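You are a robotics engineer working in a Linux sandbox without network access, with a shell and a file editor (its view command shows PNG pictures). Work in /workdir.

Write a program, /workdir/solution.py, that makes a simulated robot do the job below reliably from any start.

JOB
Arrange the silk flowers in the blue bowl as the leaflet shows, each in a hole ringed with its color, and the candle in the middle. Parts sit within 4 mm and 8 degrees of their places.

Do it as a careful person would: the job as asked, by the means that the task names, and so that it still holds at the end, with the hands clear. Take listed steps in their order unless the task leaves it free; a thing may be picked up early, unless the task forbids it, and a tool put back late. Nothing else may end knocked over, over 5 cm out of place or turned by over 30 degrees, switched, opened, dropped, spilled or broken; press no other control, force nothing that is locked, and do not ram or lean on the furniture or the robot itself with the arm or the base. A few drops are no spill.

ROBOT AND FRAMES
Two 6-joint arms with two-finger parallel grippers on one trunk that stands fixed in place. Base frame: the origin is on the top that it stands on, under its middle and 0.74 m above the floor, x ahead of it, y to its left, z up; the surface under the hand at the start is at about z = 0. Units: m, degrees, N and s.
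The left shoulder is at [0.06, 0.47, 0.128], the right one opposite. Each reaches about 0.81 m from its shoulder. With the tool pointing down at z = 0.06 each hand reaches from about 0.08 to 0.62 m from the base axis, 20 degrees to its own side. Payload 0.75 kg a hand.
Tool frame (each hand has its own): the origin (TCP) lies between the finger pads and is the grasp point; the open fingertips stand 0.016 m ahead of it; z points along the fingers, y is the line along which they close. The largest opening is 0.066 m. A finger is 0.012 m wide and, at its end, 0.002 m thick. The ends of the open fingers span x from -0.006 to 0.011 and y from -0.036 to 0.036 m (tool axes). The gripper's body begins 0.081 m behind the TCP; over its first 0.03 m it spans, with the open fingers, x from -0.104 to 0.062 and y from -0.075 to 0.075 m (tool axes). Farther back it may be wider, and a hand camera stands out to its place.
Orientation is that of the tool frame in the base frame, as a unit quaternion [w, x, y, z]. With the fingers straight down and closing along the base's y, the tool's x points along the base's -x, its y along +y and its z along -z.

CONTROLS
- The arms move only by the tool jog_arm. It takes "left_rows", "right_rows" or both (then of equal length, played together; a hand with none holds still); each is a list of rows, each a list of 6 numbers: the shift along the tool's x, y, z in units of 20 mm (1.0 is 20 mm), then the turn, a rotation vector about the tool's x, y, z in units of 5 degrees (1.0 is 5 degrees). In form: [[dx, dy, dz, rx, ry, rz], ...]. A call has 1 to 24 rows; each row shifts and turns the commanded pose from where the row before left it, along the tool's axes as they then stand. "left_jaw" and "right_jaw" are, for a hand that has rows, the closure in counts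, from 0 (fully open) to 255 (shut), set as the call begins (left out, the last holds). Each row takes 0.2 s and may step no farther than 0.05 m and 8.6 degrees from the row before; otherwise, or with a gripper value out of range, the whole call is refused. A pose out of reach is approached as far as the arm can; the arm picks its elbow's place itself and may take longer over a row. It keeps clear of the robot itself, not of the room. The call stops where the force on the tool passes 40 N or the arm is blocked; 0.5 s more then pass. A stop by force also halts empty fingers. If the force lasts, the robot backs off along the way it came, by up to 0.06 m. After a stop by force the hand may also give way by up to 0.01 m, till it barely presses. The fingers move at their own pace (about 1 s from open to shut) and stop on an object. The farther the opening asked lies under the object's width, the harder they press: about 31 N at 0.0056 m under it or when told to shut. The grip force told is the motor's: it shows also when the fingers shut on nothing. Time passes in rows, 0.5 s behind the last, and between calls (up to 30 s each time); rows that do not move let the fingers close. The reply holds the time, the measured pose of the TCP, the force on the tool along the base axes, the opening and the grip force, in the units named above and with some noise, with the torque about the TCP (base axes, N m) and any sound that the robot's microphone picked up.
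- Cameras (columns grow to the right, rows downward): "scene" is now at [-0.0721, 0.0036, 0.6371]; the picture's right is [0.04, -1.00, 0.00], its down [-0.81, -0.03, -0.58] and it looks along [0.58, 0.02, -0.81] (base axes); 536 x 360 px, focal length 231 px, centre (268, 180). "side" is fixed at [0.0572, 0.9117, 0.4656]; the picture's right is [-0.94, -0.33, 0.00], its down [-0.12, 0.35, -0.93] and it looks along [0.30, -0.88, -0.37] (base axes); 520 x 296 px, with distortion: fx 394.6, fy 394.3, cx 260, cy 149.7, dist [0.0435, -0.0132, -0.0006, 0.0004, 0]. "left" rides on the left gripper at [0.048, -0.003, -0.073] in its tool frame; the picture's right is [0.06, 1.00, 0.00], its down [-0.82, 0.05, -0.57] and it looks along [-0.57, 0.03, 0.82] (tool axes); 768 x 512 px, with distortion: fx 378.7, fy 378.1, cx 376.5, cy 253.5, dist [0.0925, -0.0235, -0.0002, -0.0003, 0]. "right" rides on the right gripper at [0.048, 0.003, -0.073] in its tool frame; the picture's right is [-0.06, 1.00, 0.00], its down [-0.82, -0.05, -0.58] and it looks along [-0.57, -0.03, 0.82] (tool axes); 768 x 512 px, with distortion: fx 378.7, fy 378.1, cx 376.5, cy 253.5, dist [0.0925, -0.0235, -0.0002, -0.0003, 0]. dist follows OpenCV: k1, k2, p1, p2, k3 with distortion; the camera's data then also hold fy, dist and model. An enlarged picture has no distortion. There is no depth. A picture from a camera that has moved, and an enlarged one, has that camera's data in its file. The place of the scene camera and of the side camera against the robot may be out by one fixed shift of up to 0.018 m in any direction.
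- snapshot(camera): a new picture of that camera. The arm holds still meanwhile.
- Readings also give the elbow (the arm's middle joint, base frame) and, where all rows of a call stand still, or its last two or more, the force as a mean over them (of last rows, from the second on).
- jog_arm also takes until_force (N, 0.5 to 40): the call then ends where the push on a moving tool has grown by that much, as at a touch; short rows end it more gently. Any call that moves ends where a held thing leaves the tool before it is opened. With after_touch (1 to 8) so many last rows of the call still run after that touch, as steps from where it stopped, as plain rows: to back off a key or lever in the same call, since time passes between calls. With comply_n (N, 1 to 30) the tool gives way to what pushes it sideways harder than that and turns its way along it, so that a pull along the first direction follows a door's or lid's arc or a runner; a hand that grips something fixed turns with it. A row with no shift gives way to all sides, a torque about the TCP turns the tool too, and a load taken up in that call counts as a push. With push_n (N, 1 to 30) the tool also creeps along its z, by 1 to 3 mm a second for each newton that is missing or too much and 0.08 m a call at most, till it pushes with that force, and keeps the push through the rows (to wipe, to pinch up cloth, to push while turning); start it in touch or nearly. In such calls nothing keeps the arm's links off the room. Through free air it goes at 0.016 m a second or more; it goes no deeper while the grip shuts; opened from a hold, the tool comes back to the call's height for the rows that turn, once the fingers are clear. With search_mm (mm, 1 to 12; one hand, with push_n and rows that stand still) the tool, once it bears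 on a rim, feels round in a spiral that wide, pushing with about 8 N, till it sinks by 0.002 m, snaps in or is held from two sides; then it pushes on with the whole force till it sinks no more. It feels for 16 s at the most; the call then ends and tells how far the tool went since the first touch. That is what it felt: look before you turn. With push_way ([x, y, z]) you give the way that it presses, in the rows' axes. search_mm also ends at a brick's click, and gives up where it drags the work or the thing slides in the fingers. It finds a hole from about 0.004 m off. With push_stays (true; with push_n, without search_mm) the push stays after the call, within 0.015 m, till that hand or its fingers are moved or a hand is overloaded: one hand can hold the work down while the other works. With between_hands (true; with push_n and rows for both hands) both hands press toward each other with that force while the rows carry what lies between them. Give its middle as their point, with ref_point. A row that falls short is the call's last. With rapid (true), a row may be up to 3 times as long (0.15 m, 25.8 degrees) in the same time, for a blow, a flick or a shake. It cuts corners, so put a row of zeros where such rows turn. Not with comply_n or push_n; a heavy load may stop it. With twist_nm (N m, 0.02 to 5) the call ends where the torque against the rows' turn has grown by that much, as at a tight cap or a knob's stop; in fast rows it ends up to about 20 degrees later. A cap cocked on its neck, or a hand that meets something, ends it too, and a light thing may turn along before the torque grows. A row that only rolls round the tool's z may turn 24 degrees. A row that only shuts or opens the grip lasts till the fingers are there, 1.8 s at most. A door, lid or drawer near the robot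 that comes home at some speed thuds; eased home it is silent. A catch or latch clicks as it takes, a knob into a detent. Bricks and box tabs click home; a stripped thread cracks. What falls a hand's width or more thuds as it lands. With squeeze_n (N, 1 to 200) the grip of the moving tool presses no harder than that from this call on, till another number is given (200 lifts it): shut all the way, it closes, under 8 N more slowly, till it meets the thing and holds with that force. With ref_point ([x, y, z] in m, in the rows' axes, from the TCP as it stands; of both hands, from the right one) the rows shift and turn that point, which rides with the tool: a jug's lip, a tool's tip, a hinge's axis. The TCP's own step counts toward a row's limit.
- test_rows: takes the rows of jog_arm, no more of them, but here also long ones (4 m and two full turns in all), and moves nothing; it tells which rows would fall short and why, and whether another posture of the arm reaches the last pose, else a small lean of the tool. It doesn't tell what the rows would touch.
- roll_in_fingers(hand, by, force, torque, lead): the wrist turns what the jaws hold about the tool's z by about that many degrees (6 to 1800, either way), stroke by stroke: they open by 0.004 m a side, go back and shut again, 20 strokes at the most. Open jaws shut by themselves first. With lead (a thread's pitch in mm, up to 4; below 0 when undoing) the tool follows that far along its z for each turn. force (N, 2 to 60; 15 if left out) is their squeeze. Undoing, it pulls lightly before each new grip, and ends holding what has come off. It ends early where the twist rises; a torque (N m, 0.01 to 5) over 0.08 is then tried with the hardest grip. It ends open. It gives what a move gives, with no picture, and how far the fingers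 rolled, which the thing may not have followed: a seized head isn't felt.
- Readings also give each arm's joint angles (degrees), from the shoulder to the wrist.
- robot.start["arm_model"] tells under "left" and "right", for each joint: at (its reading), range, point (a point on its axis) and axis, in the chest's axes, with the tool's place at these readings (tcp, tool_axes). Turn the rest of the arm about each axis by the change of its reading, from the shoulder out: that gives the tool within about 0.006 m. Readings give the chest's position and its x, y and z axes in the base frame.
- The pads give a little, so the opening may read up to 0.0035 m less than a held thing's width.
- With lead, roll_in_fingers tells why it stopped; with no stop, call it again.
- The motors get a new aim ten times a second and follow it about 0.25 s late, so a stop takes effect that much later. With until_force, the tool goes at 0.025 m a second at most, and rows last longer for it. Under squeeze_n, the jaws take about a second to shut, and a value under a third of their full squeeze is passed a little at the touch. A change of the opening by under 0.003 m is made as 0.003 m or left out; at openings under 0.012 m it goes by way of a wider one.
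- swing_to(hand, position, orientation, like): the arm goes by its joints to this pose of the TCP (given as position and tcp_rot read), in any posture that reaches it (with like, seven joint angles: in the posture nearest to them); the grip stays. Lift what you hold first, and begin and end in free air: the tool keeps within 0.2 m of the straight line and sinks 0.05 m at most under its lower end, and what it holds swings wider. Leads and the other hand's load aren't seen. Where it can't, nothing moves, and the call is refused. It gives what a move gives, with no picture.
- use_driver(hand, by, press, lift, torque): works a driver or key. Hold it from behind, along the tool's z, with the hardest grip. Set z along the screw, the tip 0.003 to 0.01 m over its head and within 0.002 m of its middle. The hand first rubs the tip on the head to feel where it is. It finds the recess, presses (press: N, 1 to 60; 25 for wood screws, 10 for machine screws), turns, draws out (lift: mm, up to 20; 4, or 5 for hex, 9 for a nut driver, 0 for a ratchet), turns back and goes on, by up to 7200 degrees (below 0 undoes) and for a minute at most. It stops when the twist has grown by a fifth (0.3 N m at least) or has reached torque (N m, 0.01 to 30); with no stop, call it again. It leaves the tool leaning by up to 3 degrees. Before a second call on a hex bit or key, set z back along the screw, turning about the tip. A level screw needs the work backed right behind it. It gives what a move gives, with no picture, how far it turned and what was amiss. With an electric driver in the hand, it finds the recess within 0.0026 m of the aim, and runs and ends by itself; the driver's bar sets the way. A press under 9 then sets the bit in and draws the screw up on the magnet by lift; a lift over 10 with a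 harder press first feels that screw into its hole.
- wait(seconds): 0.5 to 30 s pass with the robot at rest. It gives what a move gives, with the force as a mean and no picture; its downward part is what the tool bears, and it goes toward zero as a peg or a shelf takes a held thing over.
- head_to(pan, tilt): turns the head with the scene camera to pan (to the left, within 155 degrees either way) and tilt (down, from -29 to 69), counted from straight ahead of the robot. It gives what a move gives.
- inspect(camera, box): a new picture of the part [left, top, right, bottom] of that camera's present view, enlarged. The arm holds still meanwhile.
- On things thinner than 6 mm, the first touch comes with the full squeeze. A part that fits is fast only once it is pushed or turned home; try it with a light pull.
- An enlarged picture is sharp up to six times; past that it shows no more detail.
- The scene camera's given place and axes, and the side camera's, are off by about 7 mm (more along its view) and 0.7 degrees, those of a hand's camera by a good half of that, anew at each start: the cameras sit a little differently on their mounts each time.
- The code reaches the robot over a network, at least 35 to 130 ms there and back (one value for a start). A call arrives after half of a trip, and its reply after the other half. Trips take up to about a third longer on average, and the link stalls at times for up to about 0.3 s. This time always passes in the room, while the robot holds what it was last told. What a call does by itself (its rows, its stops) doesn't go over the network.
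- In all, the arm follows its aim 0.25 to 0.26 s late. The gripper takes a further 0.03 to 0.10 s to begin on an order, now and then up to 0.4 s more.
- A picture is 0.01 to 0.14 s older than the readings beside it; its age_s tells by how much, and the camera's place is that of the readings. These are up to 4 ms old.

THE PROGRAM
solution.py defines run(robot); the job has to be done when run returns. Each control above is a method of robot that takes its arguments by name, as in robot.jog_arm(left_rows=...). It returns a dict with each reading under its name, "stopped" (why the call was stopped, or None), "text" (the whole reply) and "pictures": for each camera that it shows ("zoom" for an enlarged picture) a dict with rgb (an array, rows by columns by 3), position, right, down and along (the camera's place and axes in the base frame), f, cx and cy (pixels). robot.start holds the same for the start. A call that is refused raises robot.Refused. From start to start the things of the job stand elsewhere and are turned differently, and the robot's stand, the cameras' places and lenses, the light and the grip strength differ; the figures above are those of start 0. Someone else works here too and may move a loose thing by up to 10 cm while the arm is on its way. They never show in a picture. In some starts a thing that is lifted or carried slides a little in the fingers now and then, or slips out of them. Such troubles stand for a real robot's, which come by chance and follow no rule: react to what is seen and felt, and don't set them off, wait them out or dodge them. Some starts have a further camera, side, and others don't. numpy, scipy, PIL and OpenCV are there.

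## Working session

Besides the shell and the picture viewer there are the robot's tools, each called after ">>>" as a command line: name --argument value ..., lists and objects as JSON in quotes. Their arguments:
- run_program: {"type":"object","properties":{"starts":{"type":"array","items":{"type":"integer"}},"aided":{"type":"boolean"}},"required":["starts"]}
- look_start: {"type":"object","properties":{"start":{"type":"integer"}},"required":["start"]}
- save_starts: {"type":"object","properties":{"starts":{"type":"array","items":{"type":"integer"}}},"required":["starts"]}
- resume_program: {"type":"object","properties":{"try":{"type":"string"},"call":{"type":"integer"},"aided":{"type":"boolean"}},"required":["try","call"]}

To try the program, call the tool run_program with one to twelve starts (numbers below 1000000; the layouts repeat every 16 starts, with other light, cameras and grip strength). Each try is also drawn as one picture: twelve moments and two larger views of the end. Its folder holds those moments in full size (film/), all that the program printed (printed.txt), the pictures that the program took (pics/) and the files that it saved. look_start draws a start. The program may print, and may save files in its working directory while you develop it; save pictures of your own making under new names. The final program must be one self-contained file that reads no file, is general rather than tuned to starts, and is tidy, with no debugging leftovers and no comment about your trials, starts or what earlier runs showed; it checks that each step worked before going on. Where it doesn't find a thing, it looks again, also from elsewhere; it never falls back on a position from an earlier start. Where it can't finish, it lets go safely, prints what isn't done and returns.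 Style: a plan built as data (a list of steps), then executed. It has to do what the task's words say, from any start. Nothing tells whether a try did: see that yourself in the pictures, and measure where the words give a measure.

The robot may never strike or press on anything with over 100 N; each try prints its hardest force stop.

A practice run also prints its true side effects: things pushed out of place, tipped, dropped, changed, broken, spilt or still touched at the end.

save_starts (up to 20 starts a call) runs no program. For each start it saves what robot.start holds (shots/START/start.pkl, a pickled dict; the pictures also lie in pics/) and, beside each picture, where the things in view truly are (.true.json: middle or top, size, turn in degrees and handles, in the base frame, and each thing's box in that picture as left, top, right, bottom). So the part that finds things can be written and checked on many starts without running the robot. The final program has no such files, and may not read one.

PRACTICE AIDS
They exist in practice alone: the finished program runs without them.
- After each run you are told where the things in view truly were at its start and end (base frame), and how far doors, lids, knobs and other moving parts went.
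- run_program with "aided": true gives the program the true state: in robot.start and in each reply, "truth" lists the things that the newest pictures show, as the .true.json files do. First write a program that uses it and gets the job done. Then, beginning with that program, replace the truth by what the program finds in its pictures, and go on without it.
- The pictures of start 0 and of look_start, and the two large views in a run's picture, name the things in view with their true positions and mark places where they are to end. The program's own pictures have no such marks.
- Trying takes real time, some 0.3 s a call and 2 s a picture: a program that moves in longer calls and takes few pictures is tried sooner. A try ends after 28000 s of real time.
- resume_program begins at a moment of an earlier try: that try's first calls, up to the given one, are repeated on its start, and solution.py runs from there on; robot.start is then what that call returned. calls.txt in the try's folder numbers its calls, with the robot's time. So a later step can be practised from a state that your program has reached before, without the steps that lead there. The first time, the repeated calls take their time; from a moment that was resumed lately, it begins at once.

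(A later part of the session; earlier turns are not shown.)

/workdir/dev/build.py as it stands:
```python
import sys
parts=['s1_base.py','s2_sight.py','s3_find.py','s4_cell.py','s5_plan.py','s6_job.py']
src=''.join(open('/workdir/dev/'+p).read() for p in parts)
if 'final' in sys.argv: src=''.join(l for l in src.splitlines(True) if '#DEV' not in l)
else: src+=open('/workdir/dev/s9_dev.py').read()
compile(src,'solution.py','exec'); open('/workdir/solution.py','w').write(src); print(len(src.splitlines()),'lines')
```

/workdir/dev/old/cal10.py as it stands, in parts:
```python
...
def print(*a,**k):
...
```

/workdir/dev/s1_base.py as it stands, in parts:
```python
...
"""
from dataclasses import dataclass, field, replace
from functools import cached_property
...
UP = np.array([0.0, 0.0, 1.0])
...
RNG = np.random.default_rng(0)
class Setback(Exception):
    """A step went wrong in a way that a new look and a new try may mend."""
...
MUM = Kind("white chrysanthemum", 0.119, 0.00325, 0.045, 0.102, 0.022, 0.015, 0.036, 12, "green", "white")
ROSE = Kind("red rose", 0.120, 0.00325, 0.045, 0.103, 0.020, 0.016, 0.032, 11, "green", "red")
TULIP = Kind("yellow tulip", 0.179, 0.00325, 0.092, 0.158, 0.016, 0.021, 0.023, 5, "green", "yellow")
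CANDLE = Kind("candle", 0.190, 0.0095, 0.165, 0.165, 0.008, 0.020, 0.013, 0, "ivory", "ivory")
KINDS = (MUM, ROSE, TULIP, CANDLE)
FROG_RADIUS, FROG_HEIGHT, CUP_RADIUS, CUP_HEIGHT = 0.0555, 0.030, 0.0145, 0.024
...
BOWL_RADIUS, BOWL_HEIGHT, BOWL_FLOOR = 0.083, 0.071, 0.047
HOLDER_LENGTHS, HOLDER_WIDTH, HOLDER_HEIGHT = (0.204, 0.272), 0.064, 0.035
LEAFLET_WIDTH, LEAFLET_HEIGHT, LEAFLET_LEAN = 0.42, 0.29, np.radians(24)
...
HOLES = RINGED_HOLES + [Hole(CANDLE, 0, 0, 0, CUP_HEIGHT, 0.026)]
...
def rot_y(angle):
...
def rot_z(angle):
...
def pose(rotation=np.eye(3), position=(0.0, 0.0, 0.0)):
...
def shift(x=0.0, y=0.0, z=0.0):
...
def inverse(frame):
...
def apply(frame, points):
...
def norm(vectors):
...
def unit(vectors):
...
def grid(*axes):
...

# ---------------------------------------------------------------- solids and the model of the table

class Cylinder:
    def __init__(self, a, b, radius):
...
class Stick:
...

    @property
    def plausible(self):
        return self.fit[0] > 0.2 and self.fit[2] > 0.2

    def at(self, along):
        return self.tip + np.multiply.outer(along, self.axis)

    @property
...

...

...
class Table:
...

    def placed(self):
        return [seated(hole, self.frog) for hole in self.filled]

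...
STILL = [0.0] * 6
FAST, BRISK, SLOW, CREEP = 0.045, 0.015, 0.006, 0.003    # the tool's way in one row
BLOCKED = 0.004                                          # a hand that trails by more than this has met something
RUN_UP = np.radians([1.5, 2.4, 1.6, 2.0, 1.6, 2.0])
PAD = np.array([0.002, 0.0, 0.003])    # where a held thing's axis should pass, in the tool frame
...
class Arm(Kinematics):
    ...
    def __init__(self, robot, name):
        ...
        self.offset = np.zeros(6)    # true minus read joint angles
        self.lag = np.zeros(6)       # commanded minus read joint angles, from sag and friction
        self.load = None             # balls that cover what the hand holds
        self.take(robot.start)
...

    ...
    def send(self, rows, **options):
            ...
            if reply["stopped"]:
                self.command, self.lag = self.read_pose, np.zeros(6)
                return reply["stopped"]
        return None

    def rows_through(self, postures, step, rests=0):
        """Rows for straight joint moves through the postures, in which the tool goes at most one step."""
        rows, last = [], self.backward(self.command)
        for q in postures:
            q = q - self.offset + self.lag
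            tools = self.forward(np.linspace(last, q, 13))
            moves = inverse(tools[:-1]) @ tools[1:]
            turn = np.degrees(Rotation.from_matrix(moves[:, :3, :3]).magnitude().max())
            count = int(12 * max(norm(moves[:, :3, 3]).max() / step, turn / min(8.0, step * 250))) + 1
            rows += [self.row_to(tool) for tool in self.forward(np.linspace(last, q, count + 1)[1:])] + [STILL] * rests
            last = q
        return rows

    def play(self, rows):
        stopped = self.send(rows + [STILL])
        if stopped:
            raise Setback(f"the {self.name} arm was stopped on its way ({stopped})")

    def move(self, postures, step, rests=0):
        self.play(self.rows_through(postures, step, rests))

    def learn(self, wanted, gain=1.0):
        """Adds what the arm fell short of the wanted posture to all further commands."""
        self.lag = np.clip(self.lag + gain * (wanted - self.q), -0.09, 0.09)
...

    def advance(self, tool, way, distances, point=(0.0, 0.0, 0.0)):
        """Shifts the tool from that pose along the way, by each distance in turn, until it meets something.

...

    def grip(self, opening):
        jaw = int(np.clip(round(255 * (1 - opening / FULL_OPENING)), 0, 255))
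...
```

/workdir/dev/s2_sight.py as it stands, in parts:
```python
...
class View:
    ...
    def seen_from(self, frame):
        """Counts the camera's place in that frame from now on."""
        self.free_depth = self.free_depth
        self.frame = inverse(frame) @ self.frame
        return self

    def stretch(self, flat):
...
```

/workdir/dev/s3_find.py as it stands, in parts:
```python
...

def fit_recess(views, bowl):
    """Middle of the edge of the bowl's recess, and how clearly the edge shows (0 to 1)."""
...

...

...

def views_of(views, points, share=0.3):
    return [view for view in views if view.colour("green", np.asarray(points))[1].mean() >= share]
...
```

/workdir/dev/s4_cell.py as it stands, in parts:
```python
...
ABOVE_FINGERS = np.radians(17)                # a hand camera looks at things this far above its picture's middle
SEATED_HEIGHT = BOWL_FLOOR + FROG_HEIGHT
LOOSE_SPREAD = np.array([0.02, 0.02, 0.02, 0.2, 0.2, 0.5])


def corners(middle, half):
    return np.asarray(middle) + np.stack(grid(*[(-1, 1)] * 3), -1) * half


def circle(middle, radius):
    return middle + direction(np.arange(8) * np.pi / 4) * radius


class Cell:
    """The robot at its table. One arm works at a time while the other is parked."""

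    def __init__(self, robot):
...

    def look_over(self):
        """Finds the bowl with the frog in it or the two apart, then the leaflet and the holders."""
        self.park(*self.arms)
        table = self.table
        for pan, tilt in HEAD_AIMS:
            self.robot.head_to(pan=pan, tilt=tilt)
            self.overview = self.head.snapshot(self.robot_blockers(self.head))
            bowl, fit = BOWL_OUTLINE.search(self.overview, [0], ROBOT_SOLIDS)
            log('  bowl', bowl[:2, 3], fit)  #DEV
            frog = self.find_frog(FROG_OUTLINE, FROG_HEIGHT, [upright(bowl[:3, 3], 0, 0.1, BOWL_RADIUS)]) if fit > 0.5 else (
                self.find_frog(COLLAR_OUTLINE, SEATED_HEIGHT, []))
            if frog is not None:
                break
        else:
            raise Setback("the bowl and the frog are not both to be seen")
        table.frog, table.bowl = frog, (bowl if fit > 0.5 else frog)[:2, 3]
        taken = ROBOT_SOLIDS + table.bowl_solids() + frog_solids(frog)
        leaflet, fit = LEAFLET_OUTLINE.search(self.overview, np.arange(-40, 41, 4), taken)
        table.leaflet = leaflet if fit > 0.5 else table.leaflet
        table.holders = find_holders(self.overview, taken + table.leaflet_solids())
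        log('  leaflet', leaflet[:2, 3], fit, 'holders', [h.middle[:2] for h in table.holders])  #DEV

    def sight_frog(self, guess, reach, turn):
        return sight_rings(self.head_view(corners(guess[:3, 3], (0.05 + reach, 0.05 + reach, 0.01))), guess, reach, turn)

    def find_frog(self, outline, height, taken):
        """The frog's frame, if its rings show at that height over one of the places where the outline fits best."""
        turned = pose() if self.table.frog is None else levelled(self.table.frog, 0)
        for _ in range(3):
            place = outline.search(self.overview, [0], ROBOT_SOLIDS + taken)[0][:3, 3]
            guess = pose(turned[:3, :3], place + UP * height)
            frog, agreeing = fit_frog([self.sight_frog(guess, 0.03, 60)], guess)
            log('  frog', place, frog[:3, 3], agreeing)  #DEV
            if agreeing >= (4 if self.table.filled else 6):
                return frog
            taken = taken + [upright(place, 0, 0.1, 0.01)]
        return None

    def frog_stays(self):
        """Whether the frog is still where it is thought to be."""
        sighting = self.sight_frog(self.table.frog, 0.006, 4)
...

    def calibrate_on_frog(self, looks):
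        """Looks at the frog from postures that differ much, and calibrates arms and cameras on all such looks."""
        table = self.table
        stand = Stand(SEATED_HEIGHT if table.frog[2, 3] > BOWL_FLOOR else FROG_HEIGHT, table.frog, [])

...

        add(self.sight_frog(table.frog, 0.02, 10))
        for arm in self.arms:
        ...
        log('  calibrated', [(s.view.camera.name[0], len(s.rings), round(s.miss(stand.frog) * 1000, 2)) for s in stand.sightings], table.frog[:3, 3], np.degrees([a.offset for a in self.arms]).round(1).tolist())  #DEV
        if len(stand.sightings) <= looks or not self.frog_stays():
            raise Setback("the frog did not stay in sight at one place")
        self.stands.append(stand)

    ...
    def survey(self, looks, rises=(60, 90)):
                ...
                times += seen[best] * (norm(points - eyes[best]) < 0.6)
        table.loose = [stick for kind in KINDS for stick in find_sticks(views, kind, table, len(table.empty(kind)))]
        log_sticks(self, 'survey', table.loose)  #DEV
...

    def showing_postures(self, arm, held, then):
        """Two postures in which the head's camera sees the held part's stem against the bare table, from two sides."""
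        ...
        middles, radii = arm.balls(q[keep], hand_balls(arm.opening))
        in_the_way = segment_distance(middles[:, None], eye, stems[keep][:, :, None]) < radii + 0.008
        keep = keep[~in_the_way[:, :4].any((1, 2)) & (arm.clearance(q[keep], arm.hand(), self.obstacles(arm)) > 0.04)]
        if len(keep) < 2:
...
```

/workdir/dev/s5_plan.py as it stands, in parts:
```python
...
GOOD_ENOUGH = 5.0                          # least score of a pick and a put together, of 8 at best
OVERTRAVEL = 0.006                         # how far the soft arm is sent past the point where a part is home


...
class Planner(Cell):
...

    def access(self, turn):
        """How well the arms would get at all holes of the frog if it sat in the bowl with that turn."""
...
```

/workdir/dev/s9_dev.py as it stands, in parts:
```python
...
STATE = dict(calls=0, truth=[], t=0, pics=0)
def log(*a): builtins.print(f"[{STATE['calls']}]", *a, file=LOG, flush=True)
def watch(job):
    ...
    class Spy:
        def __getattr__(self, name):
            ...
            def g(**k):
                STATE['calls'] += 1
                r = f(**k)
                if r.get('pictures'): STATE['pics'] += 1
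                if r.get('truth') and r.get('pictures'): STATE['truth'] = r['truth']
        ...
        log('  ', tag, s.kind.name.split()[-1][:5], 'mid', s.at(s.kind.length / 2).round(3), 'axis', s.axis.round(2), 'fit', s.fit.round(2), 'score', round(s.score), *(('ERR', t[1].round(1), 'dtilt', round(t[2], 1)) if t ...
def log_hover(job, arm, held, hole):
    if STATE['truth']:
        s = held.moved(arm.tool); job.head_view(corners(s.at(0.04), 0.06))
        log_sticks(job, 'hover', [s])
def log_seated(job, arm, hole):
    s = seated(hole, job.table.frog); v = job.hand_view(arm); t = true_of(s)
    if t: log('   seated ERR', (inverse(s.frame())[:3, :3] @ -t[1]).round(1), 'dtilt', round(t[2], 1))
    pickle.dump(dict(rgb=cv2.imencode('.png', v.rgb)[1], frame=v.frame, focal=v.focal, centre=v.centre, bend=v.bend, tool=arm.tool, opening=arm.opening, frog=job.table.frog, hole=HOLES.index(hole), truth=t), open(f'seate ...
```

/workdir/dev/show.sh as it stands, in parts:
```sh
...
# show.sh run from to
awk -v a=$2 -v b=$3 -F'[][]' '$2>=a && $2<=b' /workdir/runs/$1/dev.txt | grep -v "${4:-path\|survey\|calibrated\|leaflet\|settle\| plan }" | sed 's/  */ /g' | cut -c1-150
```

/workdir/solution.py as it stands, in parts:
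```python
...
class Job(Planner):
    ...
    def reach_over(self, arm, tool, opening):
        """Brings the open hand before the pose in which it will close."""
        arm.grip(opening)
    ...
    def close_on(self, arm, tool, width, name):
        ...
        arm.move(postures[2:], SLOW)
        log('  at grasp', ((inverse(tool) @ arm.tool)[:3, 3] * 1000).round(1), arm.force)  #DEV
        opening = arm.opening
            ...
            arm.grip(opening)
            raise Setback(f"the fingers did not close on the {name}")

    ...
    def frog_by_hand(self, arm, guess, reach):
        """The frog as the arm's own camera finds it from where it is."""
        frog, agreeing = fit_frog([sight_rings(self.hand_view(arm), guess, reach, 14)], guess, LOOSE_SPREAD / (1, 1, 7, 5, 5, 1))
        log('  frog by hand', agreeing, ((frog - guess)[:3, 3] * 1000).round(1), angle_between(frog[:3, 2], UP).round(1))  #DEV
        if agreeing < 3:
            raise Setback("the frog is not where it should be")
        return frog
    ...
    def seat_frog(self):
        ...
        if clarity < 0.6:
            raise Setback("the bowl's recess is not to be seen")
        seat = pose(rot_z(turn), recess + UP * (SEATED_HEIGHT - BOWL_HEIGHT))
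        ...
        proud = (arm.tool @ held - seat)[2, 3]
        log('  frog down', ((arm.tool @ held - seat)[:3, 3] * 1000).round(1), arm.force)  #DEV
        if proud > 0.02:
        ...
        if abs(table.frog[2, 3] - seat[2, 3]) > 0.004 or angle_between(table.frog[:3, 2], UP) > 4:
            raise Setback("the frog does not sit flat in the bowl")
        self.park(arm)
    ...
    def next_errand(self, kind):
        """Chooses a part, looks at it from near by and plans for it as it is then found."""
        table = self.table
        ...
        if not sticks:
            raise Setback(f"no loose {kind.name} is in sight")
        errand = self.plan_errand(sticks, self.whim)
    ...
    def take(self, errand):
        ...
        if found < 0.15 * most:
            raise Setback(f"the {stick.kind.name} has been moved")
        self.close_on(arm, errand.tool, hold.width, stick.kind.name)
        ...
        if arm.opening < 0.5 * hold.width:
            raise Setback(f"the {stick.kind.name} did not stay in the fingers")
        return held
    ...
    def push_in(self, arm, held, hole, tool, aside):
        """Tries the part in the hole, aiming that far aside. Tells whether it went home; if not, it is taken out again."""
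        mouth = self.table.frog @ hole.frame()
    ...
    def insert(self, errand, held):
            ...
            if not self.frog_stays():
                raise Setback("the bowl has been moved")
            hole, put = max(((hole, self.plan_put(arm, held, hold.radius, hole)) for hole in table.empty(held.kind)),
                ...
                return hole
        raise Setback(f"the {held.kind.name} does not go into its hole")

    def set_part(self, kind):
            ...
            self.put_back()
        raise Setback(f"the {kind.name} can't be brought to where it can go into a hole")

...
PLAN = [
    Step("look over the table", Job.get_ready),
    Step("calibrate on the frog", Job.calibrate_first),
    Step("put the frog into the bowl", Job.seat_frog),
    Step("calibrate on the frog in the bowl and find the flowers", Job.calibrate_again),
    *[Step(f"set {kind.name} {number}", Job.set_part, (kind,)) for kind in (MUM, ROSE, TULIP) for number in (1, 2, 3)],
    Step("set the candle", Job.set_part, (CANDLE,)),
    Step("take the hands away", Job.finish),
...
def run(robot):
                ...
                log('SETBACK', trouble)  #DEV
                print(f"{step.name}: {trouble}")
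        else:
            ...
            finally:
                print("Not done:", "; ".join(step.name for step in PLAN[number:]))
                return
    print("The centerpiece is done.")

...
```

```bash
cd /workdir/dev; grep -h "bowl\|frog" ../runs/014_start1/dev.txt | grep -v "stays\|STEP" | cut -c1-140 | head -30; python - <<'EOF'
s=open('s1_base.py').read()
def rep(a,b):
    global s
    assert s.count(a)==1,(s.count(a),a)
    s=s.replace(a,b)
rep("RUN_UP = np.radians([1.5, 2.4, 1.6, 2.0, 1.6, 2.0])","""SLACK = np.radians([0.28, 0.62, 0.1, 0.1, 0.1, 0.2])     # friction makes a joint trail its command by at least this
RUN_UP = np.radians([1.2, 1.8, 1.6, 2.0, 1.6, 1.8])""")
rep("""        self.lag = np.zeros(6)       # commanded minus read joint angles, from sag and friction
""","""        self.heading = np.zeros(6)   # which way each joint went last
        self.lag = np.zeros(6)       # how far the joints trail beyond their slack, from sag and friction
        self.jaw = None
""")
rep("""                self.command, self.lag = self.read_pose, np.zeros(6)
""","""                self.command, self.heading, self.lag, self.jaw = self.read_pose, np.zeros(6), np.zeros(6), None
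""")
a=s.index('    def rows_through'); b=s.index('    def play(self')
s=s[:a]+'''    def rows_through(self, postures, step, rests=0):
        """Rows for straight joint moves through the postures, in which the tool goes at most one step.

        Where a joint turns back, a row of its own first takes up the slack.
        """
        rows, last = [], self.backward(self.command)
        for q in postures:
            q = q - self.offset + self.lag
            way = q + SLACK * self.heading - last
            heading = np.where(np.abs(way) > SLACK, np.sign(way), self.heading)
            if np.any(heading[:2] != self.heading[:2]) and step < FAST:
                last = last + SLACK * (heading - self.heading)
                rows.append(self.row_to(self.forward(last)))
            self.heading, q = heading, q + SLACK * heading
            tools = self.forward(np.linspace(last, q, 13))
            moves = inverse(tools[:-1]) @ tools[1:]
            turn = np.degrees(Rotation.from_matrix(moves[:, :3, :3]).magnitude().max())
            count = int(12 * max(norm(moves[:, :3, 3]).max() / step, turn / min(8.0, step * 300))) + 1
            rows += [self.row_to(tool) for tool in self.forward(np.linspace(last, q, count + 1)[1:])] + [STILL] * rests
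            last = q
        return rows

'''+s[b:]
a=s.index('    def advance(self'); b=s.index('    def grip(self')
s=s[:a]+'''    def advance(self, tool, way, distances, give=0.004):
        """Shifts the tool from that pose along the way, by each distance in turn, and steers against drift.

        It has met something where it trails by more than the give and hardly gets on.
        Tells how far it got, and whether it met something.
        """
        def reached():
            return (self.tool - tool)[:3, 3] @ way

        for distance in distances:
            before, wanted = reached(), self.backward(shift(*way * distance) @ tool)
            self.move([wanted], CREEP)
            log('   advance', round(distance * 1000), ((self.tool - tool)[:3, 3] - way * distance) @ frame_along(way, way)[:3, :3] * 1000, self.force)  #DEV
            if distance - reached() > max(give, reached() - before):
                return reached(), True
            self.learn(wanted, 0.5)
        return reached(), False

    def grip(self, opening):
        jaw = int(np.clip(round(255 * (1 - opening / FULL_OPENING)), 0, 255))
        if jaw != self.jaw:
            self.jaw = jaw
            self.send([STILL] * 6, **{self.name + "_jaw": jaw})
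'''
rep("\nBLOCKED = 0.004                                          # a hand that trails by more than this has met something","")
rep("""    def placed(self):
""","""    @property
    def frog_seated(self):
        return (self.frog is not None and abs(self.frog[2, 3] - SEATED_HEIGHT) < 0.01
                and angle_between(self.frog[:3, 2], UP) < 3.5 and norm(self.frog[:2, 3] - self.bowl) < 0.01)

    def placed(self):
""")
rep("HOLDER_LENGTHS,","SEATED_HEIGHT = BOWL_FLOOR + FROG_HEIGHT\nHOLDER_LENGTHS,")
open('s1_base.py','w').write(s)

s=open('s2_sight.py').read()
rep('''        """Counts the camera's place in that frame from now on."""
        self.free_depth = self.free_depth
        self.frame = inverse(frame) @ self.frame
        return self
''','''        """The same view with the camera's place counted in that frame."""
        view = copy(self)
        view.free_depth, view.frame = self.free_depth, inverse(frame) @ self.frame
        return view
''')
open('s2_sight.py','w').write(s)
s=open('s1_base.py').read()
rep("from dataclasses import","from copy import copy\nfrom dataclasses import")
open('s1_base.py','w').write(s)

s=open('s3_find.py').read()
rep('''def fit_recess(''','''def refine_holder(views, holder):
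    frame = HOLDER_OUTLINES[2 * holder.half[0]].refine(views, holder.frame @ shift(z=-HOLDER_HEIGHT / 2))[0]
    return Box(frame @ shift(z=HOLDER_HEIGHT / 2), 2 * holder.half)


def fit_recess(''')
rep('''def views_of(''','''def head_shows(view, stick):
    """Whether the part's head shows where it should; None if this view can't tell."""
    kind = stick.kind
    points = corners(stick.head, 0.35 * kind.head_radius)
    values, seen = view.colour(kind.head_colour, points + unit(view.eye - points) * 1.5 * kind.head_radius)
    log('    shows', view.camera.name, kind.name, values.mean().round(2), seen.mean(), angle_between(view.eye - stick.head, stick.axis).round())  #DEV
    if seen.mean() < 0.7:
        return None
    if values[seen].mean() > 0.3:
        return True
    into_dark_cup = kind is TULIP and angle_between(view.eye - stick.head, stick.axis) < 40
    return None if into_dark_cup else False


def views_of(''')
open('s3_find.py','w').write(s)
s=open('s1_base.py').read()
rep('''

# ---------------------------------------------------------------- solids and''','''

def corners(middle, half):
    return np.asarray(middle) + np.stack(grid(*[(-1, 1)] * 3), -1) * half


def circle(middle, radius):
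    return middle + direction(np.arange(8) * np.pi / 4) * radius


# ---------------------------------------------------------------- solids and''')
open('s1_base.py','w').write(s)

s=open('s4_cell.py').read()
a=s.index('SEATED_HEIGHT = '); b=s.index('class Cell:')
s=s[:a]+'''LOOSE_SPREAD = np.array([0.02, 0.02, 0.02, 0.2, 0.2, 0.5])    # how well a frog is known that may be tilted
TILTS = [np.eye(3)] + [rot_z(turn) @ rot_y(tilt) @ rot_z(-turn) for tilt, turn in zip(*grid((0.17, 0.35), np.arange(8) * np.pi / 4))]


'''+s[b:]
a=s.index('    def look_over(self)'); b=s.index('    def calibrate_on_frog')
s=s[:a]+'''    def look_over(self):
        """Finds the bowl and the frog, then the leaflet and the holders."""
        self.park(*self.arms)
        table = self.table
        for pan, tilt in HEAD_AIMS:
            self.robot.head_to(pan=pan, tilt=tilt)
            self.overview = self.head.snapshot(self.robot_blockers(self.head))
            if (table.frog_seated and self.track_frog()) or self.find_bowl_and_frog():
                break
        else:
            raise Setback("the bowl and the frog are not both to be seen")
        taken = ROBOT_SOLIDS + table.bowl_solids() + frog_solids(table.frog)
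        leaflet, fit = LEAFLET_OUTLINE.search(self.overview, np.arange(-40, 41, 4), taken)
        table.leaflet = leaflet if fit > 0.5 else table.leaflet
        table.holders = find_holders(self.overview, taken + table.leaflet_solids())
        log('  leaflet', leaflet[:2, 3], fit, 'holders', [h.middle[:2] for h in table.holders])  #DEV

    def find_empty_bowl(self):
        bowl, fit = BOWL_OUTLINE.search(self.overview, [0], ROBOT_SOLIDS)
        log('  bowl', bowl[:2, 3], fit)  #DEV
        if fit > 0.5:
            self.table.bowl = bowl[:2, 3]
        return fit > 0.5

    def find_bowl_and_frog(self):
        table, frog = self.table, None
        if not table.filled and self.find_empty_bowl():
            frog = self.find_frog(FROG_OUTLINE, FROG_HEIGHT, [upright(table.bowl, 0, 0.1, 0.05)])
        if frog is None and self.stands:
            frog = self.find_frog(COLLAR_OUTLINE, SEATED_HEIGHT, [])
            if frog is not None and replace(table, frog=frog, bowl=frog[:2, 3]).frog_seated:
                table.bowl = frog[:2, 3]
        if frog is not None:
            table.frog = frog
        return frog is not None

    def frog_view(self, guess, reach):
        return self.head_view(corners(guess[:3, 3], (0.05 + reach, 0.05 + reach, 0.01)))

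    def find_frog(self, outline, height, taken):
        """The frog's frame, if its rings show near that height over one of the places where the outline fits best."""
        table = self.table
        turned = np.eye(3) if table.frog is None else levelled(table.frog, 0)[:3, :3]
        may_be_tilted = self.stands and not table.filled
        tilts, spread = (TILTS, LOOSE_SPREAD) if may_be_tilted else (TILTS[:1], FLAT_SPREAD)
        for _ in range(3):
            place = outline.search(self.overview, [0], ROBOT_SOLIDS + taken)[0][:3, 3] + UP * height
            view = self.frog_view(pose(position=place), 0.03)
            for tilt in tilts:
                frog = pose(tilt @ turned, place)
                for reach, turn in ((0.03, 60), (0.004, 4)):
                    frog, agreeing = fit_frog([sight_rings(view, frog, reach, turn)], frog, spread)
                log('  frog', place, frog[:3, 3], frog[:3, 2], agreeing)  #DEV
                if agreeing >= max(3, 7 - len(table.filled)):
                    return frog
            taken = taken + [upright(place, 0, 0.1, 0.01)]
        return None

    def track_frog(self):
        """Follows a small shift of the frog, and of the bowl if it sits in it. Tells whether it is still about there."""
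        table = self.table
        view = self.frog_view(table.frog, 0.03)
        frog, agreeing = fit_frog([sight_rings(view, table.frog, 0.01, 6)], table.frog)
        log('  track', agreeing, (frog - table.frog)[:3, 3] * 1000, (frog - table.frog)[1, 0].round(3))  #DEV
        if agreeing < (3 if table.filled else 5):
            shown = [head_shows(view, stick) for stick in table.placed()]
            return shown.count(True) >= max(3, 3 * shown.count(False))
        if norm(apply(frog, RING_PLACES) - apply(table.frog, RING_PLACES)).max() > 0.0008:
            table.bowl = frog[:2, 3] if table.frog_seated else table.bowl
            table.frog = frog
        return True

'''+s[b:]
rep("stand = Stand(SEATED_HEIGHT if table.frog[2, 3] > BOWL_FLOOR else FROG_HEIGHT, table.frog, [])","stand = Stand(SEATED_HEIGHT if table.frog_seated else FROG_HEIGHT, table.frog, [])")
rep("add(self.sight_frog(table.frog, 0.02, 10))","add(sight_rings(self.frog_view(table.frog, 0.02), table.frog, 0.02, 10))")
rep('''        if len(stand.sightings) <= looks or not self.frog_stays():
            raise Setback("the frog did not stay in sight at one place")
''','''        if len(stand.sightings) <= looks or not self.track_frog() or norm((table.frog - stand.frog)[:3, 3]) > 0.002:
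            raise Setback("the frog did not stay in sight at one place")
''')
rep('''        table.loose = [stick for kind in KINDS''','''        table.holders = [refine_holder(views, holder) for holder in table.holders]
        table.loose = [stick for kind in KINDS''')
rep('''    def showing_postures(self''','''    def missing(self, stick, *looks):
        """Whether some of these looks show that the part is not at its place, and none that it is."""
        verdicts = []
        for look in looks:
            verdicts += [head_shows(view, stick) for view in look()]
            if any(verdicts):
                return False
        return False in verdicts

    def quick_looks(self, arm, stick):
        """Looks at the part for which nothing has to move."""
        return lambda: [self.hand_view(arm)], lambda: [self.head_view(corners(stick.head, 0.05))]

    def showing_postures(self''')
rep('''        in_the_way = segment_distance(middles[:, None], eye, stems[keep][:, :, None]) < radii + 0.008
        keep = keep[~in_the_way[:, :4].any((1, 2)) & (''','''        in_the_way = (segment_distance(middles[:, None], eye, stems[keep][:, :4, None]) < radii + 0.008).any((1, 2))
        clutter[keep] += 0.5 * (segment_distance(middles, eye, frog) < radii + 0.03).any(-1)
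        keep = keep[~in_the_way & (''')
open('s4_cell.py','w').write(s)

s=open('s5_plan.py').read()
rep("OVERTRAVEL = 0.006                         # how far the soft arm is sent past the point where a part is home\n","")
rep('''    def access(self, turn):''','''    def plan_frog_aside(self, arm, held):
        """Tool pose that stands the held frog on a free place near by."""
        places = RNG.uniform((0.1, -0.4, FROG_HEIGHT), (0.5, 0.45, FROG_HEIGHT), (600, 3))
        free = gaps(places, self.obstacles(arm), 0.2) - FROG_RADIUS
        tools = pose(rot_z(RNG.uniform(0, 2 * np.pi, len(places))), places) @ inverse(held)
        strokes = np.concatenate([shifted(tools, [0.08 * UP]), backed(tools, BACK_OFF)], 1)
        scores = rate(arm, strokes, CUP_RADIUS, self.obstacles(arm)) + 8 * ramp(free, 0, 0.03) - 4 * norm(places - arm.tool[:3, 3])
        if not np.isfinite(scores).any():
            raise Setback("there is no place to stand the frog on")
        return best_stroke(scores, tools).tool

    def access(self, turn):''')
open('s5_plan.py','w').write(s)
EOF
cat > s6_job.py <<'EOF'


# ---------------------------------------------------------------- the steps of the job

TRIES = 6
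CUP_WIDTH = 0.0274    # opening that is read when the frog is held by its cup
FROG_BALLS = np.vstack([np.c_[circle(-0.015 * UP, 0.04), np.full(8, 0.02)], (0, 0, -0.012, 0.02)])
FROG_DESCENT = np.array([0.027, 0.02, 0.012, 0.004, -0.002, -0.007, -0.012, -0.017])    # heights over its seat
ENTRY = np.array([-0.004, 0.0, 0.004, 0.009, 0.015])                                   # depths under a hole's mouth
HOMING = np.array([-0.006, -0.002, 0.001, 0.004, 0.007, 0.01, 0.013])                  # depths past its bottom
AIMS = 0.003 * np.vstack([np.zeros((2, 3)), direction(np.radians([0, 180, 90, 270]))])    # round a hole that is missed


class Job(Planner):
    def __init__(self, robot):
        super().__init__(robot)
        self.put_back = None    # sets down what is held
        self.way_back = None    # the arm that is in a tight place, and the postures that take it out
        self.whim = 0.0         # after a setback, choices are shaken up by this much

    def carry_out(self, step):
        """Tries the step, looking anew after each setback. Tells whether it was done."""
        for attempt in range(TRIES):
            self.whim = 0.15 * attempt
            try:
                log('STEP', step.name, attempt)  #DEV
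                if attempt:
                    self.look_again()
                step.action(self, *step.arguments)
                return True
            except (Setback, self.robot.Refused, ValueError, IndexError) as trouble:
                log_trouble(trouble)  #DEV
                print(f"{step.name}: {trouble}")
        return False

    # ------------------------------------------------------------ moves that all parts share

    def leave(self):
        if self.way_back:
            (arm, postures), self.way_back = self.way_back, None
            arm.send(arm.rows_through(postures, CAREFUL))

    def reach_over(self, arm, tool, opening):
        """Brings the open hand before the pose in which it will close."""
        arm.grip(opening)
        self.travel(arm, arm.backward(tool @ shift(z=-BACK_OFF[-1] - 0.01)))

    def close_on(self, arm, tool, width, name):
        postures = arm.backward(backed(tool, [0.05, 0.028, 0.0]))
        self.way_back = arm, postures[:1]
        arm.approach(*postures[:2], self.obstacles(arm))
        arm.move(postures[2:], SLOW)
        log('  at grasp', ((inverse(tool) @ arm.tool)[:3, 3] * 1000).round(1), arm.force)  #DEV
        opening = arm.opening
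        arm.grip(0)
        log('  grip', arm.opening, width)  #DEV
        if abs(arm.opening - width) > 0.002 + 0.3 * width:
            arm.grip(opening)
            raise Setback(f"the fingers did not close on the {name}")
        self.way_back = None

    def let_go(self, arm, opening):
        arm.grip(opening)
        arm.load = self.put_back = None
        self.way_back = arm, arm.backward(backed(arm.tool, BACK_OFF[1:]))
        self.leave()

    def lower_and_let_go(self, arm, tool, radius):
        postures = arm.backward(shifted(tool, np.outer([0.07, 0.05, 0.022, 0.0], UP)))
        self.travel(arm, postures[0])
        arm.approach(*postures[1:3], self.obstacles(arm))
        arm.move(postures[3:], SLOW)
        self.let_go(arm, min(FULL_OPENING, 2 * radius + 0.016))

    def clear_hands(self):
        """Sets down what is still held, and parks the open hands."""
        self.leave()
        for arm in self.arms:
            if arm.load is not None:
                arm.send([STILL] * 5)
                if arm.opening > 0.003:
                    self.put_back()
                arm.load = None
        for arm in self.arms:
            self.park(arm)
            arm.grip(FULL_OPENING)

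    def look_again(self):
        self.clear_hands()
        self.look_over()
        self.survey(4 if self.table.frog_seated else 0, (40, 90))

    # ------------------------------------------------------------ getting ready

    def get_ready(self):
        for arm in self.arms:
            arm.grip(FULL_OPENING)
            arm.move([PARKED], FAST)
        self.look_over()
        self.survey(0)

    def calibrate_first(self):
        self.calibrate_on_frog(6)
        self.look_over()
        self.survey(0)

    def calibrate_again(self):
        self.calibrate_on_frog(5)
        self.look_over()
        self.survey(4)

    # ------------------------------------------------------------ the frog

    def frog_by_hand(self, arm, guess, reach):
        """The frog as the arm's own camera finds it from where it is."""
        frog, agreeing = fit_frog([sight_rings(self.hand_view(arm), guess, reach, 14)], guess, LOOSE_SPREAD / (1, 1, 7, 5, 5, 1))
        log('  frog by hand', agreeing, ((frog - guess)[:3, 3] * 1000).round(1), angle_between(frog[:3, 2], UP).round(1))  #DEV
        if agreeing < 3:
            raise Setback("the frog is not where it should be")
        return frog

    def find_seat(self, arm):
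        """Where the middle of the frog's top belongs."""
        table = self.table
        if norm(table.frog[:2, 3] - table.bowl) < BOWL_RADIUS:
            return np.r_[table.bowl, SEATED_HEIGHT]
        views = self.two_views(arm, circle(np.r_[table.bowl, BOWL_HEIGHT], 0.06), (0.2, 0.28), (60, 90))
        recess, clarity = fit_recess(views, table.bowl)
        log('  recess', recess, clarity)  #DEV
        if clarity < 0.6:
            raise Setback("the bowl's recess is not to be seen")
        table.bowl = recess[:2]
        return recess + UP * (SEATED_HEIGHT - BOWL_HEIGHT)

    def take_frog(self, arm, grasp):
        """Lifts the frog by its cup, and gives its frame in the tool's."""
        table = self.table
        self.reach_over(arm, table.frog @ grasp, 0.05)
        frog = self.frog_by_hand(arm, table.frog, 0.015)
        self.close_on(arm, frog @ grasp, CUP_WIDTH, "frog")
        held = inverse(arm.tool) @ frog
        table.frog, arm.load = None, np.c_[apply(held, FROG_BALLS[:, :3]), FROG_BALLS[:, 3]]
        self.put_back = lambda: self.lower_and_let_go(arm, self.plan_frog_aside(arm, held), CUP_RADIUS)
        arm.move(arm.backward(shifted(arm.tool, [0.04 * UP, 0.09 * UP])), CAREFUL)
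        return held

    def check_bowl(self, arm, held):
        """Makes sure that the bowl is still under the held frog."""
        bowl = shift(*self.table.bowl)
        view = self.head_view(corners(bowl[:3, 3] + 0.05 * UP, (0.1, 0.1, 0.03)), frog_solids(arm.tool @ held))
        found, most = COLLAR_OUTLINE.evidence([view], bowl, 0.011)
        log('  bowl under frog', found, most)  #DEV
        if found < 0.3 * most:
            self.park(arm)
            self.overview = self.head.snapshot(self.robot_blockers(self.head))
            self.find_empty_bowl()
            raise Setback("the bowl has been moved")

    def seat_frog(self):
        table = self.table
        if table.frog_seated:
            return
        arm, grasp, turn = self.plan_frog()
        seat = pose(rot_z(turn), self.find_seat(arm))
        held = self.take_frog(arm, grasp)

        def postures(*heights):
            return arm.backward(shifted(seat @ inverse(held), np.outer(heights, UP)))

        self.travel(arm, postures(0.085)[0])
        self.check_bowl(arm, held)
        self.way_back = arm, postures(0.085)
        for _ in range(4):
            before, held = held, inverse(arm.tool) @ self.frog_by_hand(arm, arm.tool @ held, 0.01)
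            if arm.tool[2, 3] < (seat @ inverse(held))[2, 3] + 0.05 and norm((held - before)[:2, 3]) < 0.001:
                break
            arm.approach(*postures(0.07, 0.035), self.obstacles(arm))
        reached, met = arm.advance(seat @ inverse(held), -UP, -FROG_DESCENT, give=0.006)
        log('  frog down', ((arm.tool @ held - seat)[:3, 3] * 1000).round(1), met, arm.force)  #DEV
        if reached < -0.012 or not met:
            raise Setback("the frog does not come to rest in the bowl")
        table.frog = seat
        self.let_go(arm, 0.05)
        table.frog = self.frog_by_hand(arm, seat, 0.008)
        if not table.frog_seated:
            raise Setback("the frog does not sit flat in the bowl")

    # ------------------------------------------------------------ the flowers and the candle

    def next_errand(self, kind):
        """Chooses a part, looks at it from near by and plans for it as it is then found."""
        sticks = [stick for stick in self.table.loose if stick.kind is kind]
        if not sticks:
            raise Setback(f"no loose {kind.name} is in sight")
        errand = self.plan_errand(sticks, self.whim)
        for _ in range(3):
            arm = errand.arm
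            arm.grip(FULL_OPENING)
            errand = self.plan_errand([self.look_closely(arm, errand.stick)], self.whim, errand)
            if errand.arm is arm:
                break
        return errand

    def carry(self, arm, held, radius):
        arm.load = held.balls()
        self.put_back = lambda: self.lay_down(arm, held, radius)

    def take(self, errand):
        arm, hold, stick, table = errand.arm, errand.hold, errand.stick, self.table
        log('  errand', arm.name, 'lean', hold.lean, 'at', hold.at, 'hole', errand.hole and errand.hole.bearing, stick.head)  #DEV
        others = table.built_solids() + table.loose_solids(without=stick)
        self.reach_over(arm, errand.tool, best_opening(errand.tool, hold.radius, others))
        if self.missing(stick, *self.quick_looks(arm, stick)):
            raise Setback(f"the {stick.kind.name} has been moved")
        self.close_on(arm, errand.tool, hold.width, stick.kind.name)
        table.loose.remove(stick)
        self.carry(arm, hold.held(), hold.radius)
        arm.move(arm.backward(shifted(errand.tool, way_out(stick, others))), CAREFUL)
        if arm.opening < 0.5 * hold.width:
            raise Setback(f"the {stick.kind.name} did not stay in the fingers")

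    def lay_down(self, arm, held, radius):
        tool = self.plan_lay_down(arm, held, radius)
        self.lower_and_let_go(arm, tool, radius)
        self.table.loose.append(held.moved(tool))

    def push_in(self, arm, held, hole, tool, aim):
        """Tries the part in the hole, aiming that far aside. Tells whether it went home; if not, it is taken out again."""
        mouth = self.table.frog @ hole.frame()
        axis, tool = mouth[:3, 2], shift(*mouth[:3, :3] @ aim) @ tool
        over, near, level = arm.backward(shifted(tool, np.outer([OVER_MOUTH, 0.009, 0.0], axis)))
        self.travel(arm, over)
        self.way_back = arm, [over]
        arm.approach(over, near, self.obstacles(arm))
        log_hover(self, arm, held, hole)  #DEV
        self.way_back = arm, [level, over]
        depth, met = arm.advance(tool, -axis, np.r_[ENTRY, hole.depth + HOMING])
        log('  pushed', round(depth * 1000, 1), met, arm.force, arm.opening)  #DEV
        if met and depth > hole.depth - 0.008:
            return True
        self.leave()
        return False

    def insert(self, errand):
        arm, hold, table, held = errand.arm, errand.hold, self.table, errand.hold.held()
        put = self.plan_put(arm, held, hold.radius, errand.hole)
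        for aim in AIMS:
            held = self.measure_held(arm, hold, held, arm.backward(put.tool))
            self.carry(arm, held, hold.radius)
            if not self.track_frog():
                log('  LOST FROG')  #DEV
                self.look_over()
                continue
            hole, put = max(((hole, self.plan_put(arm, held, hold.radius, hole)) for hole in table.empty(held.kind)),
                            key=lambda pair: pair[1].score + 2 * (pair[0] is errand.hole))
            if np.isinf(put.score):
                raise Setback(f"the {held.kind.name} can't go into a hole as it is held")
            if self.push_in(arm, held, hole, put.tool, aim):
                opening = best_opening(arm.tool, hold.radius, table.solids())
                table.filled.append(hole)
                self.let_go(arm, opening)
                return hole
        raise Setback(f"the {held.kind.name} does not go into its hole")

    def check_seated(self, arm, hole):
        stick = seated(hole, self.table.frog)
        if self.missing(stick, *self.quick_looks(arm, stick), lambda: self.two_views(arm, circle(stick.head, 0.02), (0.2, 0.3), (20, 60))):
            if self.track_frog():
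                self.table.filled.remove(hole)
            raise Setback(f"the {hole.kind.name} does not stand in its hole")

    def set_parts(self, kind, count):
        """Sets parts of that kind until so many stand in the frog."""
        moves = 0
        while sum(hole.kind is kind for hole in self.table.filled) < count:
            errand = self.next_errand(kind)
            self.take(errand)
            if errand.hole:
                hole = self.insert(errand)
                log_seated(self, errand.arm, hole)  #DEV
                self.check_seated(errand.arm, hole)
                continue
            self.put_back()
            moves += 1
            if moves > 3:
                raise Setback(f"the {kind.name} can't be brought to where it can go into a hole")

    def finish(self):
        """Checks all parts, sets again any that has come out, and takes the hands away."""
        for kind in KINDS:
            self.set_parts(kind, sum(hole.kind is kind for hole in HOLES))
        self.clear_hands()
        if not self.track_frog():
            raise Setback("the bowl has been moved")
        view = self.head_view(corners(self.table.frog[:3, 3] + 0.08 * UP, 0.1))
        for hole in HOLES:
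            if head_shows(view, seated(hole, self.table.frog)) is False:
                self.check_seated(min(self.arms, key=lambda arm: norm(arm.shoulder - self.table.frog[:3, 3])), hole)
        self.clear_hands()


@dataclass(frozen=True)
class Step:
    name: str
    action: callable
    arguments: tuple = ()


PLAN = [
    Step("look over the table", Job.get_ready),
    Step("calibrate on the frog", Job.calibrate_first),
    Step("put the frog into the bowl", Job.seat_frog),
    Step("calibrate on the frog in the bowl and find the flowers", Job.calibrate_again),
    *[Step(f"set {kind.name} {number}", Job.set_parts, (kind, number)) for kind in (MUM, ROSE, TULIP) for number in (1, 2, 3)],
    Step("set the candle", Job.set_parts, (CANDLE, 1)),
    Step("check the centerpiece and take the hands away", Job.finish),
]


def run(robot):
    job = Job(robot)
    watch(job)  #DEV
    for number, step in enumerate(PLAN):
        if not job.carry_out(step):
            with suppress(Setback, robot.Refused):
                job.clear_hands()
            print("Not done:", "; ".join(step.name for step in PLAN[number:]))
            return
    print("The centerpiece is done.")
EOF
python - <<'EOF'
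import re
s=open('/workdir/dev/s1_base.py').read()
s=s.replace("from copy import copy\n","from contextlib import suppress\nfrom copy import copy\n")
s=s.replace("FAST, BRISK, SLOW, CREEP = 0.045, 0.015, 0.006, 0.003    # the tool's way in one row","FAST, BRISK, CAREFUL, SLOW, CREEP = 0.045, 0.015, 0.01, 0.006, 0.003    # the tool's way in one row")
open('/workdir/dev/s1_base.py','w').write(s)
s=open('/workdir/dev/s9_dev.py').read()
a=s.index('def log_hover')
s=s[:a]+'''def log_hover(job, arm, held, hole):
    pass
def log_seated(job, arm, hole):
    log('   seated', hole.kind.name, hole.bearing, 'frog', job.table.frog[:3, 3])
def log_trouble(t):
    import traceback
    log('SETBACK', repr(t), '' if isinstance(t, Setback) else traceback.format_exc())
'''
s=s.replace("""print(f"[{STATE['calls']}]",""","""print(f"[{STATE['calls']}|{STATE['calls'] + STATE['zooms']}|{STATE['t']:.0f}s]",""").replace("pics=0)","pics=0, zooms=0)")
s=s.replace("                r = f(**k)\n","                STATE['zooms'] += name == 'inspect'\n                r = f(**k)\n                STATE['t'] = r.get('time_s', STATE['t'])\n")
open('/workdir/dev/s9_dev.py','w').write(s)
EOF
sed -i "s/-F'\[\]\[\]'/-F'[][|]'/" show.sh; cat show.sh; python build.py; python -m pyflakes ../solution.py 2>&1 | head
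```

```text
[6]   bowl [0.2539 0.165 ] 0.8151542223416841
[7]   frog [0.4489 0.1331 0.    ] [0.4636 0.1356 0.0297] 8
[49]   bowl [0.2399 0.1618] 0.848847658206255
[50]   frog [0.4362 0.1269 0.    ] [0.4511 0.1294 0.03  ] 8
[50]   frog plan [11.7 11.7 11.7 10.8 10.6 11.3 11.3 11.5] 19.21996621798022 left [ 0.  0. -1.] 14.999999999999998
[57]   frog by hand 7 [-0.6 -0.7 -0.2] 0.1
[69]   frog by hand 5 [-0.7 -0.1  0.2] 1.3
[73]   frog by hand 5 [-0.1 -0.2 -0.1] 0.5
[74]   frog down [-0.3 -1.3  0.9] [-3.   5.  16.3]
[77]   frog by hand 7 [-0.9 -0.2  0.9] 0.3
[212] SETBACK the bowl has been moved
[226]   bowl [0.2434 0.1709] -0.14397376622909153
[227]   frog [0.2434 0.1629 0.    ] [0.2404 0.1601 0.077 ] 8
[393] SETBACK the bowl has been moved
[406]   bowl [0.2219 0.1665] -0.35307254546727884
[407]   frog [0.2435 0.1626 0.    ] [0.2402 0.1621 0.077 ] 8
[470]   bowl [0.288  0.2003] -0.3977209482437525
[471]   frog [0.2434 0.1628 0.    ] [0.2403 0.1622 0.077 ] 8
#!/bin/bash
# show.sh run from to
awk -v a=$2 -v b=$3 -F'[][|]' '$2>=a && $2<=b' /workdir/runs/$1/dev.txt | grep -v "${4:-path\|survey\|calibrated\|leaflet\|settle\| plan }" | sed 's/  */ /g' | cut -c1-150
2019 lines
python3.13: No module named pyflakes
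```

```bash
cd /workdir/dev; cat > ed.py <<'EOF'
class F:
    def __init__(s,p): s.p='/workdir/dev/'+p; s.t=open(s.p).read()
    def rep(s,a,b):
        assert s.t.count(a)==1,(s.t.count(a),a); s.t=s.t.replace(a,b); s.save(); return s
    def between(s,a,b,new):
        i=s.t.index(a); j=s.t.index(b,i) if b else len(s.t); s.t=s.t[:i]+new+s.t[j:]; s.save(); return s
    def save(s): open(s.p,'w').write(s.t)
EOF
python - <<'EOF'
from ed import F
f=F('s4_cell.py')
f.rep("if (table.frog_seated and self.track_frog()) or self.find_bowl_and_frog():","if self.find_bowl_and_frog():")
f.rep("""        table, frog = self.table, None
        if not table.filled and self.find_empty_bowl():
            frog = self.find_frog(FROG_OUTLINE, FROG_HEIGHT, [upright(table.bowl, 0, 0.1, 0.05)])
""","""        table = self.table
        empty = not table.filled and self.find_empty_bowl()
        if self.stands and table.frog is not None and self.track_frog():
            return True
        frog = self.find_frog(FROG_OUTLINE, FROG_HEIGHT, [upright(table.bowl, 0, 0.1, 0.05)]) if empty else None
""")
f.rep("""        table = self.table
        stand = Stand(""","""        self.park(*self.arms)
        table = self.table
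        stand = Stand(""")
F('s3_find.py').rep("* 1.5 * kind.head_radius)","* 0.032)")
f=F('s6_job.py')
f.rep("""    def calibrate_again(self):
""","""    def calibrate_again(self):
        self.seat_frog()
""")
f.rep("""        depth, met = arm.advance(tool, -axis, np.r_[ENTRY, hole.depth + HOMING])
""","""        depth, met = arm.advance(tool, -axis, ENTRY, give=0.007)
        if not met:
            depth, met = arm.advance(tool, -axis, hole.depth + HOMING, give=0.004)
""")
f.rep("np.array([-0.004, 0.0, 0.004, 0.009, 0.015])      ","np.array([-0.004, 0.0, 0.004, 0.008, 0.012, 0.017])")
f.rep("ENTRY = np.array([-0.004, 0.0, 0.004, 0.008, 0.012, 0.017])                             #","ENTRY = np.array([-0.004, 0.0, 0.004, 0.008, 0.012, 0.017])                             #")
F('s1_base.py').rep("distances, give=0.004):","distances, give):")
EOF
python build.py; cat > lint.py <<'EOF'
import ast,builtins,sys
src=open('/workdir/solution.py').read(); t=ast.parse(src)
defined=set(dir(builtins)); used={}
for n in ast.walk(t):
    if isinstance(n,(ast.FunctionDef,ast.ClassDef)): defined.add(n.name)
    elif isinstance(n,ast.arg): defined.add(n.arg)
    elif isinstance(n,ast.alias): defined.add((n.asname or n.name).split('.')[0])
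    elif isinstance(n,ast.ExceptHandler) and n.name: defined.add(n.name)
    elif isinstance(n,ast.Name):
        if isinstance(n.ctx,ast.Store): defined.add(n.id)
        else: used[n.id]=n.lineno
print('undefined',{k:v for k,v in used.items() if k not in defined})
attrs={n.attr for n in ast.walk(t) if isinstance(n,ast.Attribute)}
print('unused',[k for k in defined-set(dir(builtins)) if k not in used and k not in attrs])
stores={n.attr for n in ast.walk(t) if isinstance(n,ast.Attribute) and isinstance(n.ctx,ast.Store)}
print('odd attrs',{(n.value.id,n.attr) for n in ast.walk(t) if isinstance(n,ast.Attribute) and isinstance(n.value,ast.Name) and n.value.id in('self','arm','table','job') and n.attr not in defined|stores})
print('long',[i+1 for i,l in enumerate(src.splitlines()) if len(l)>140 and '#DEV' not in l])
EOF
python lint.py
```

```text
2025 lines
undefined {}
unused ['_', 'pickle', 'time', 'run', '__getattr__']
odd attrs set()
long [1592, 1640, 2018]
```

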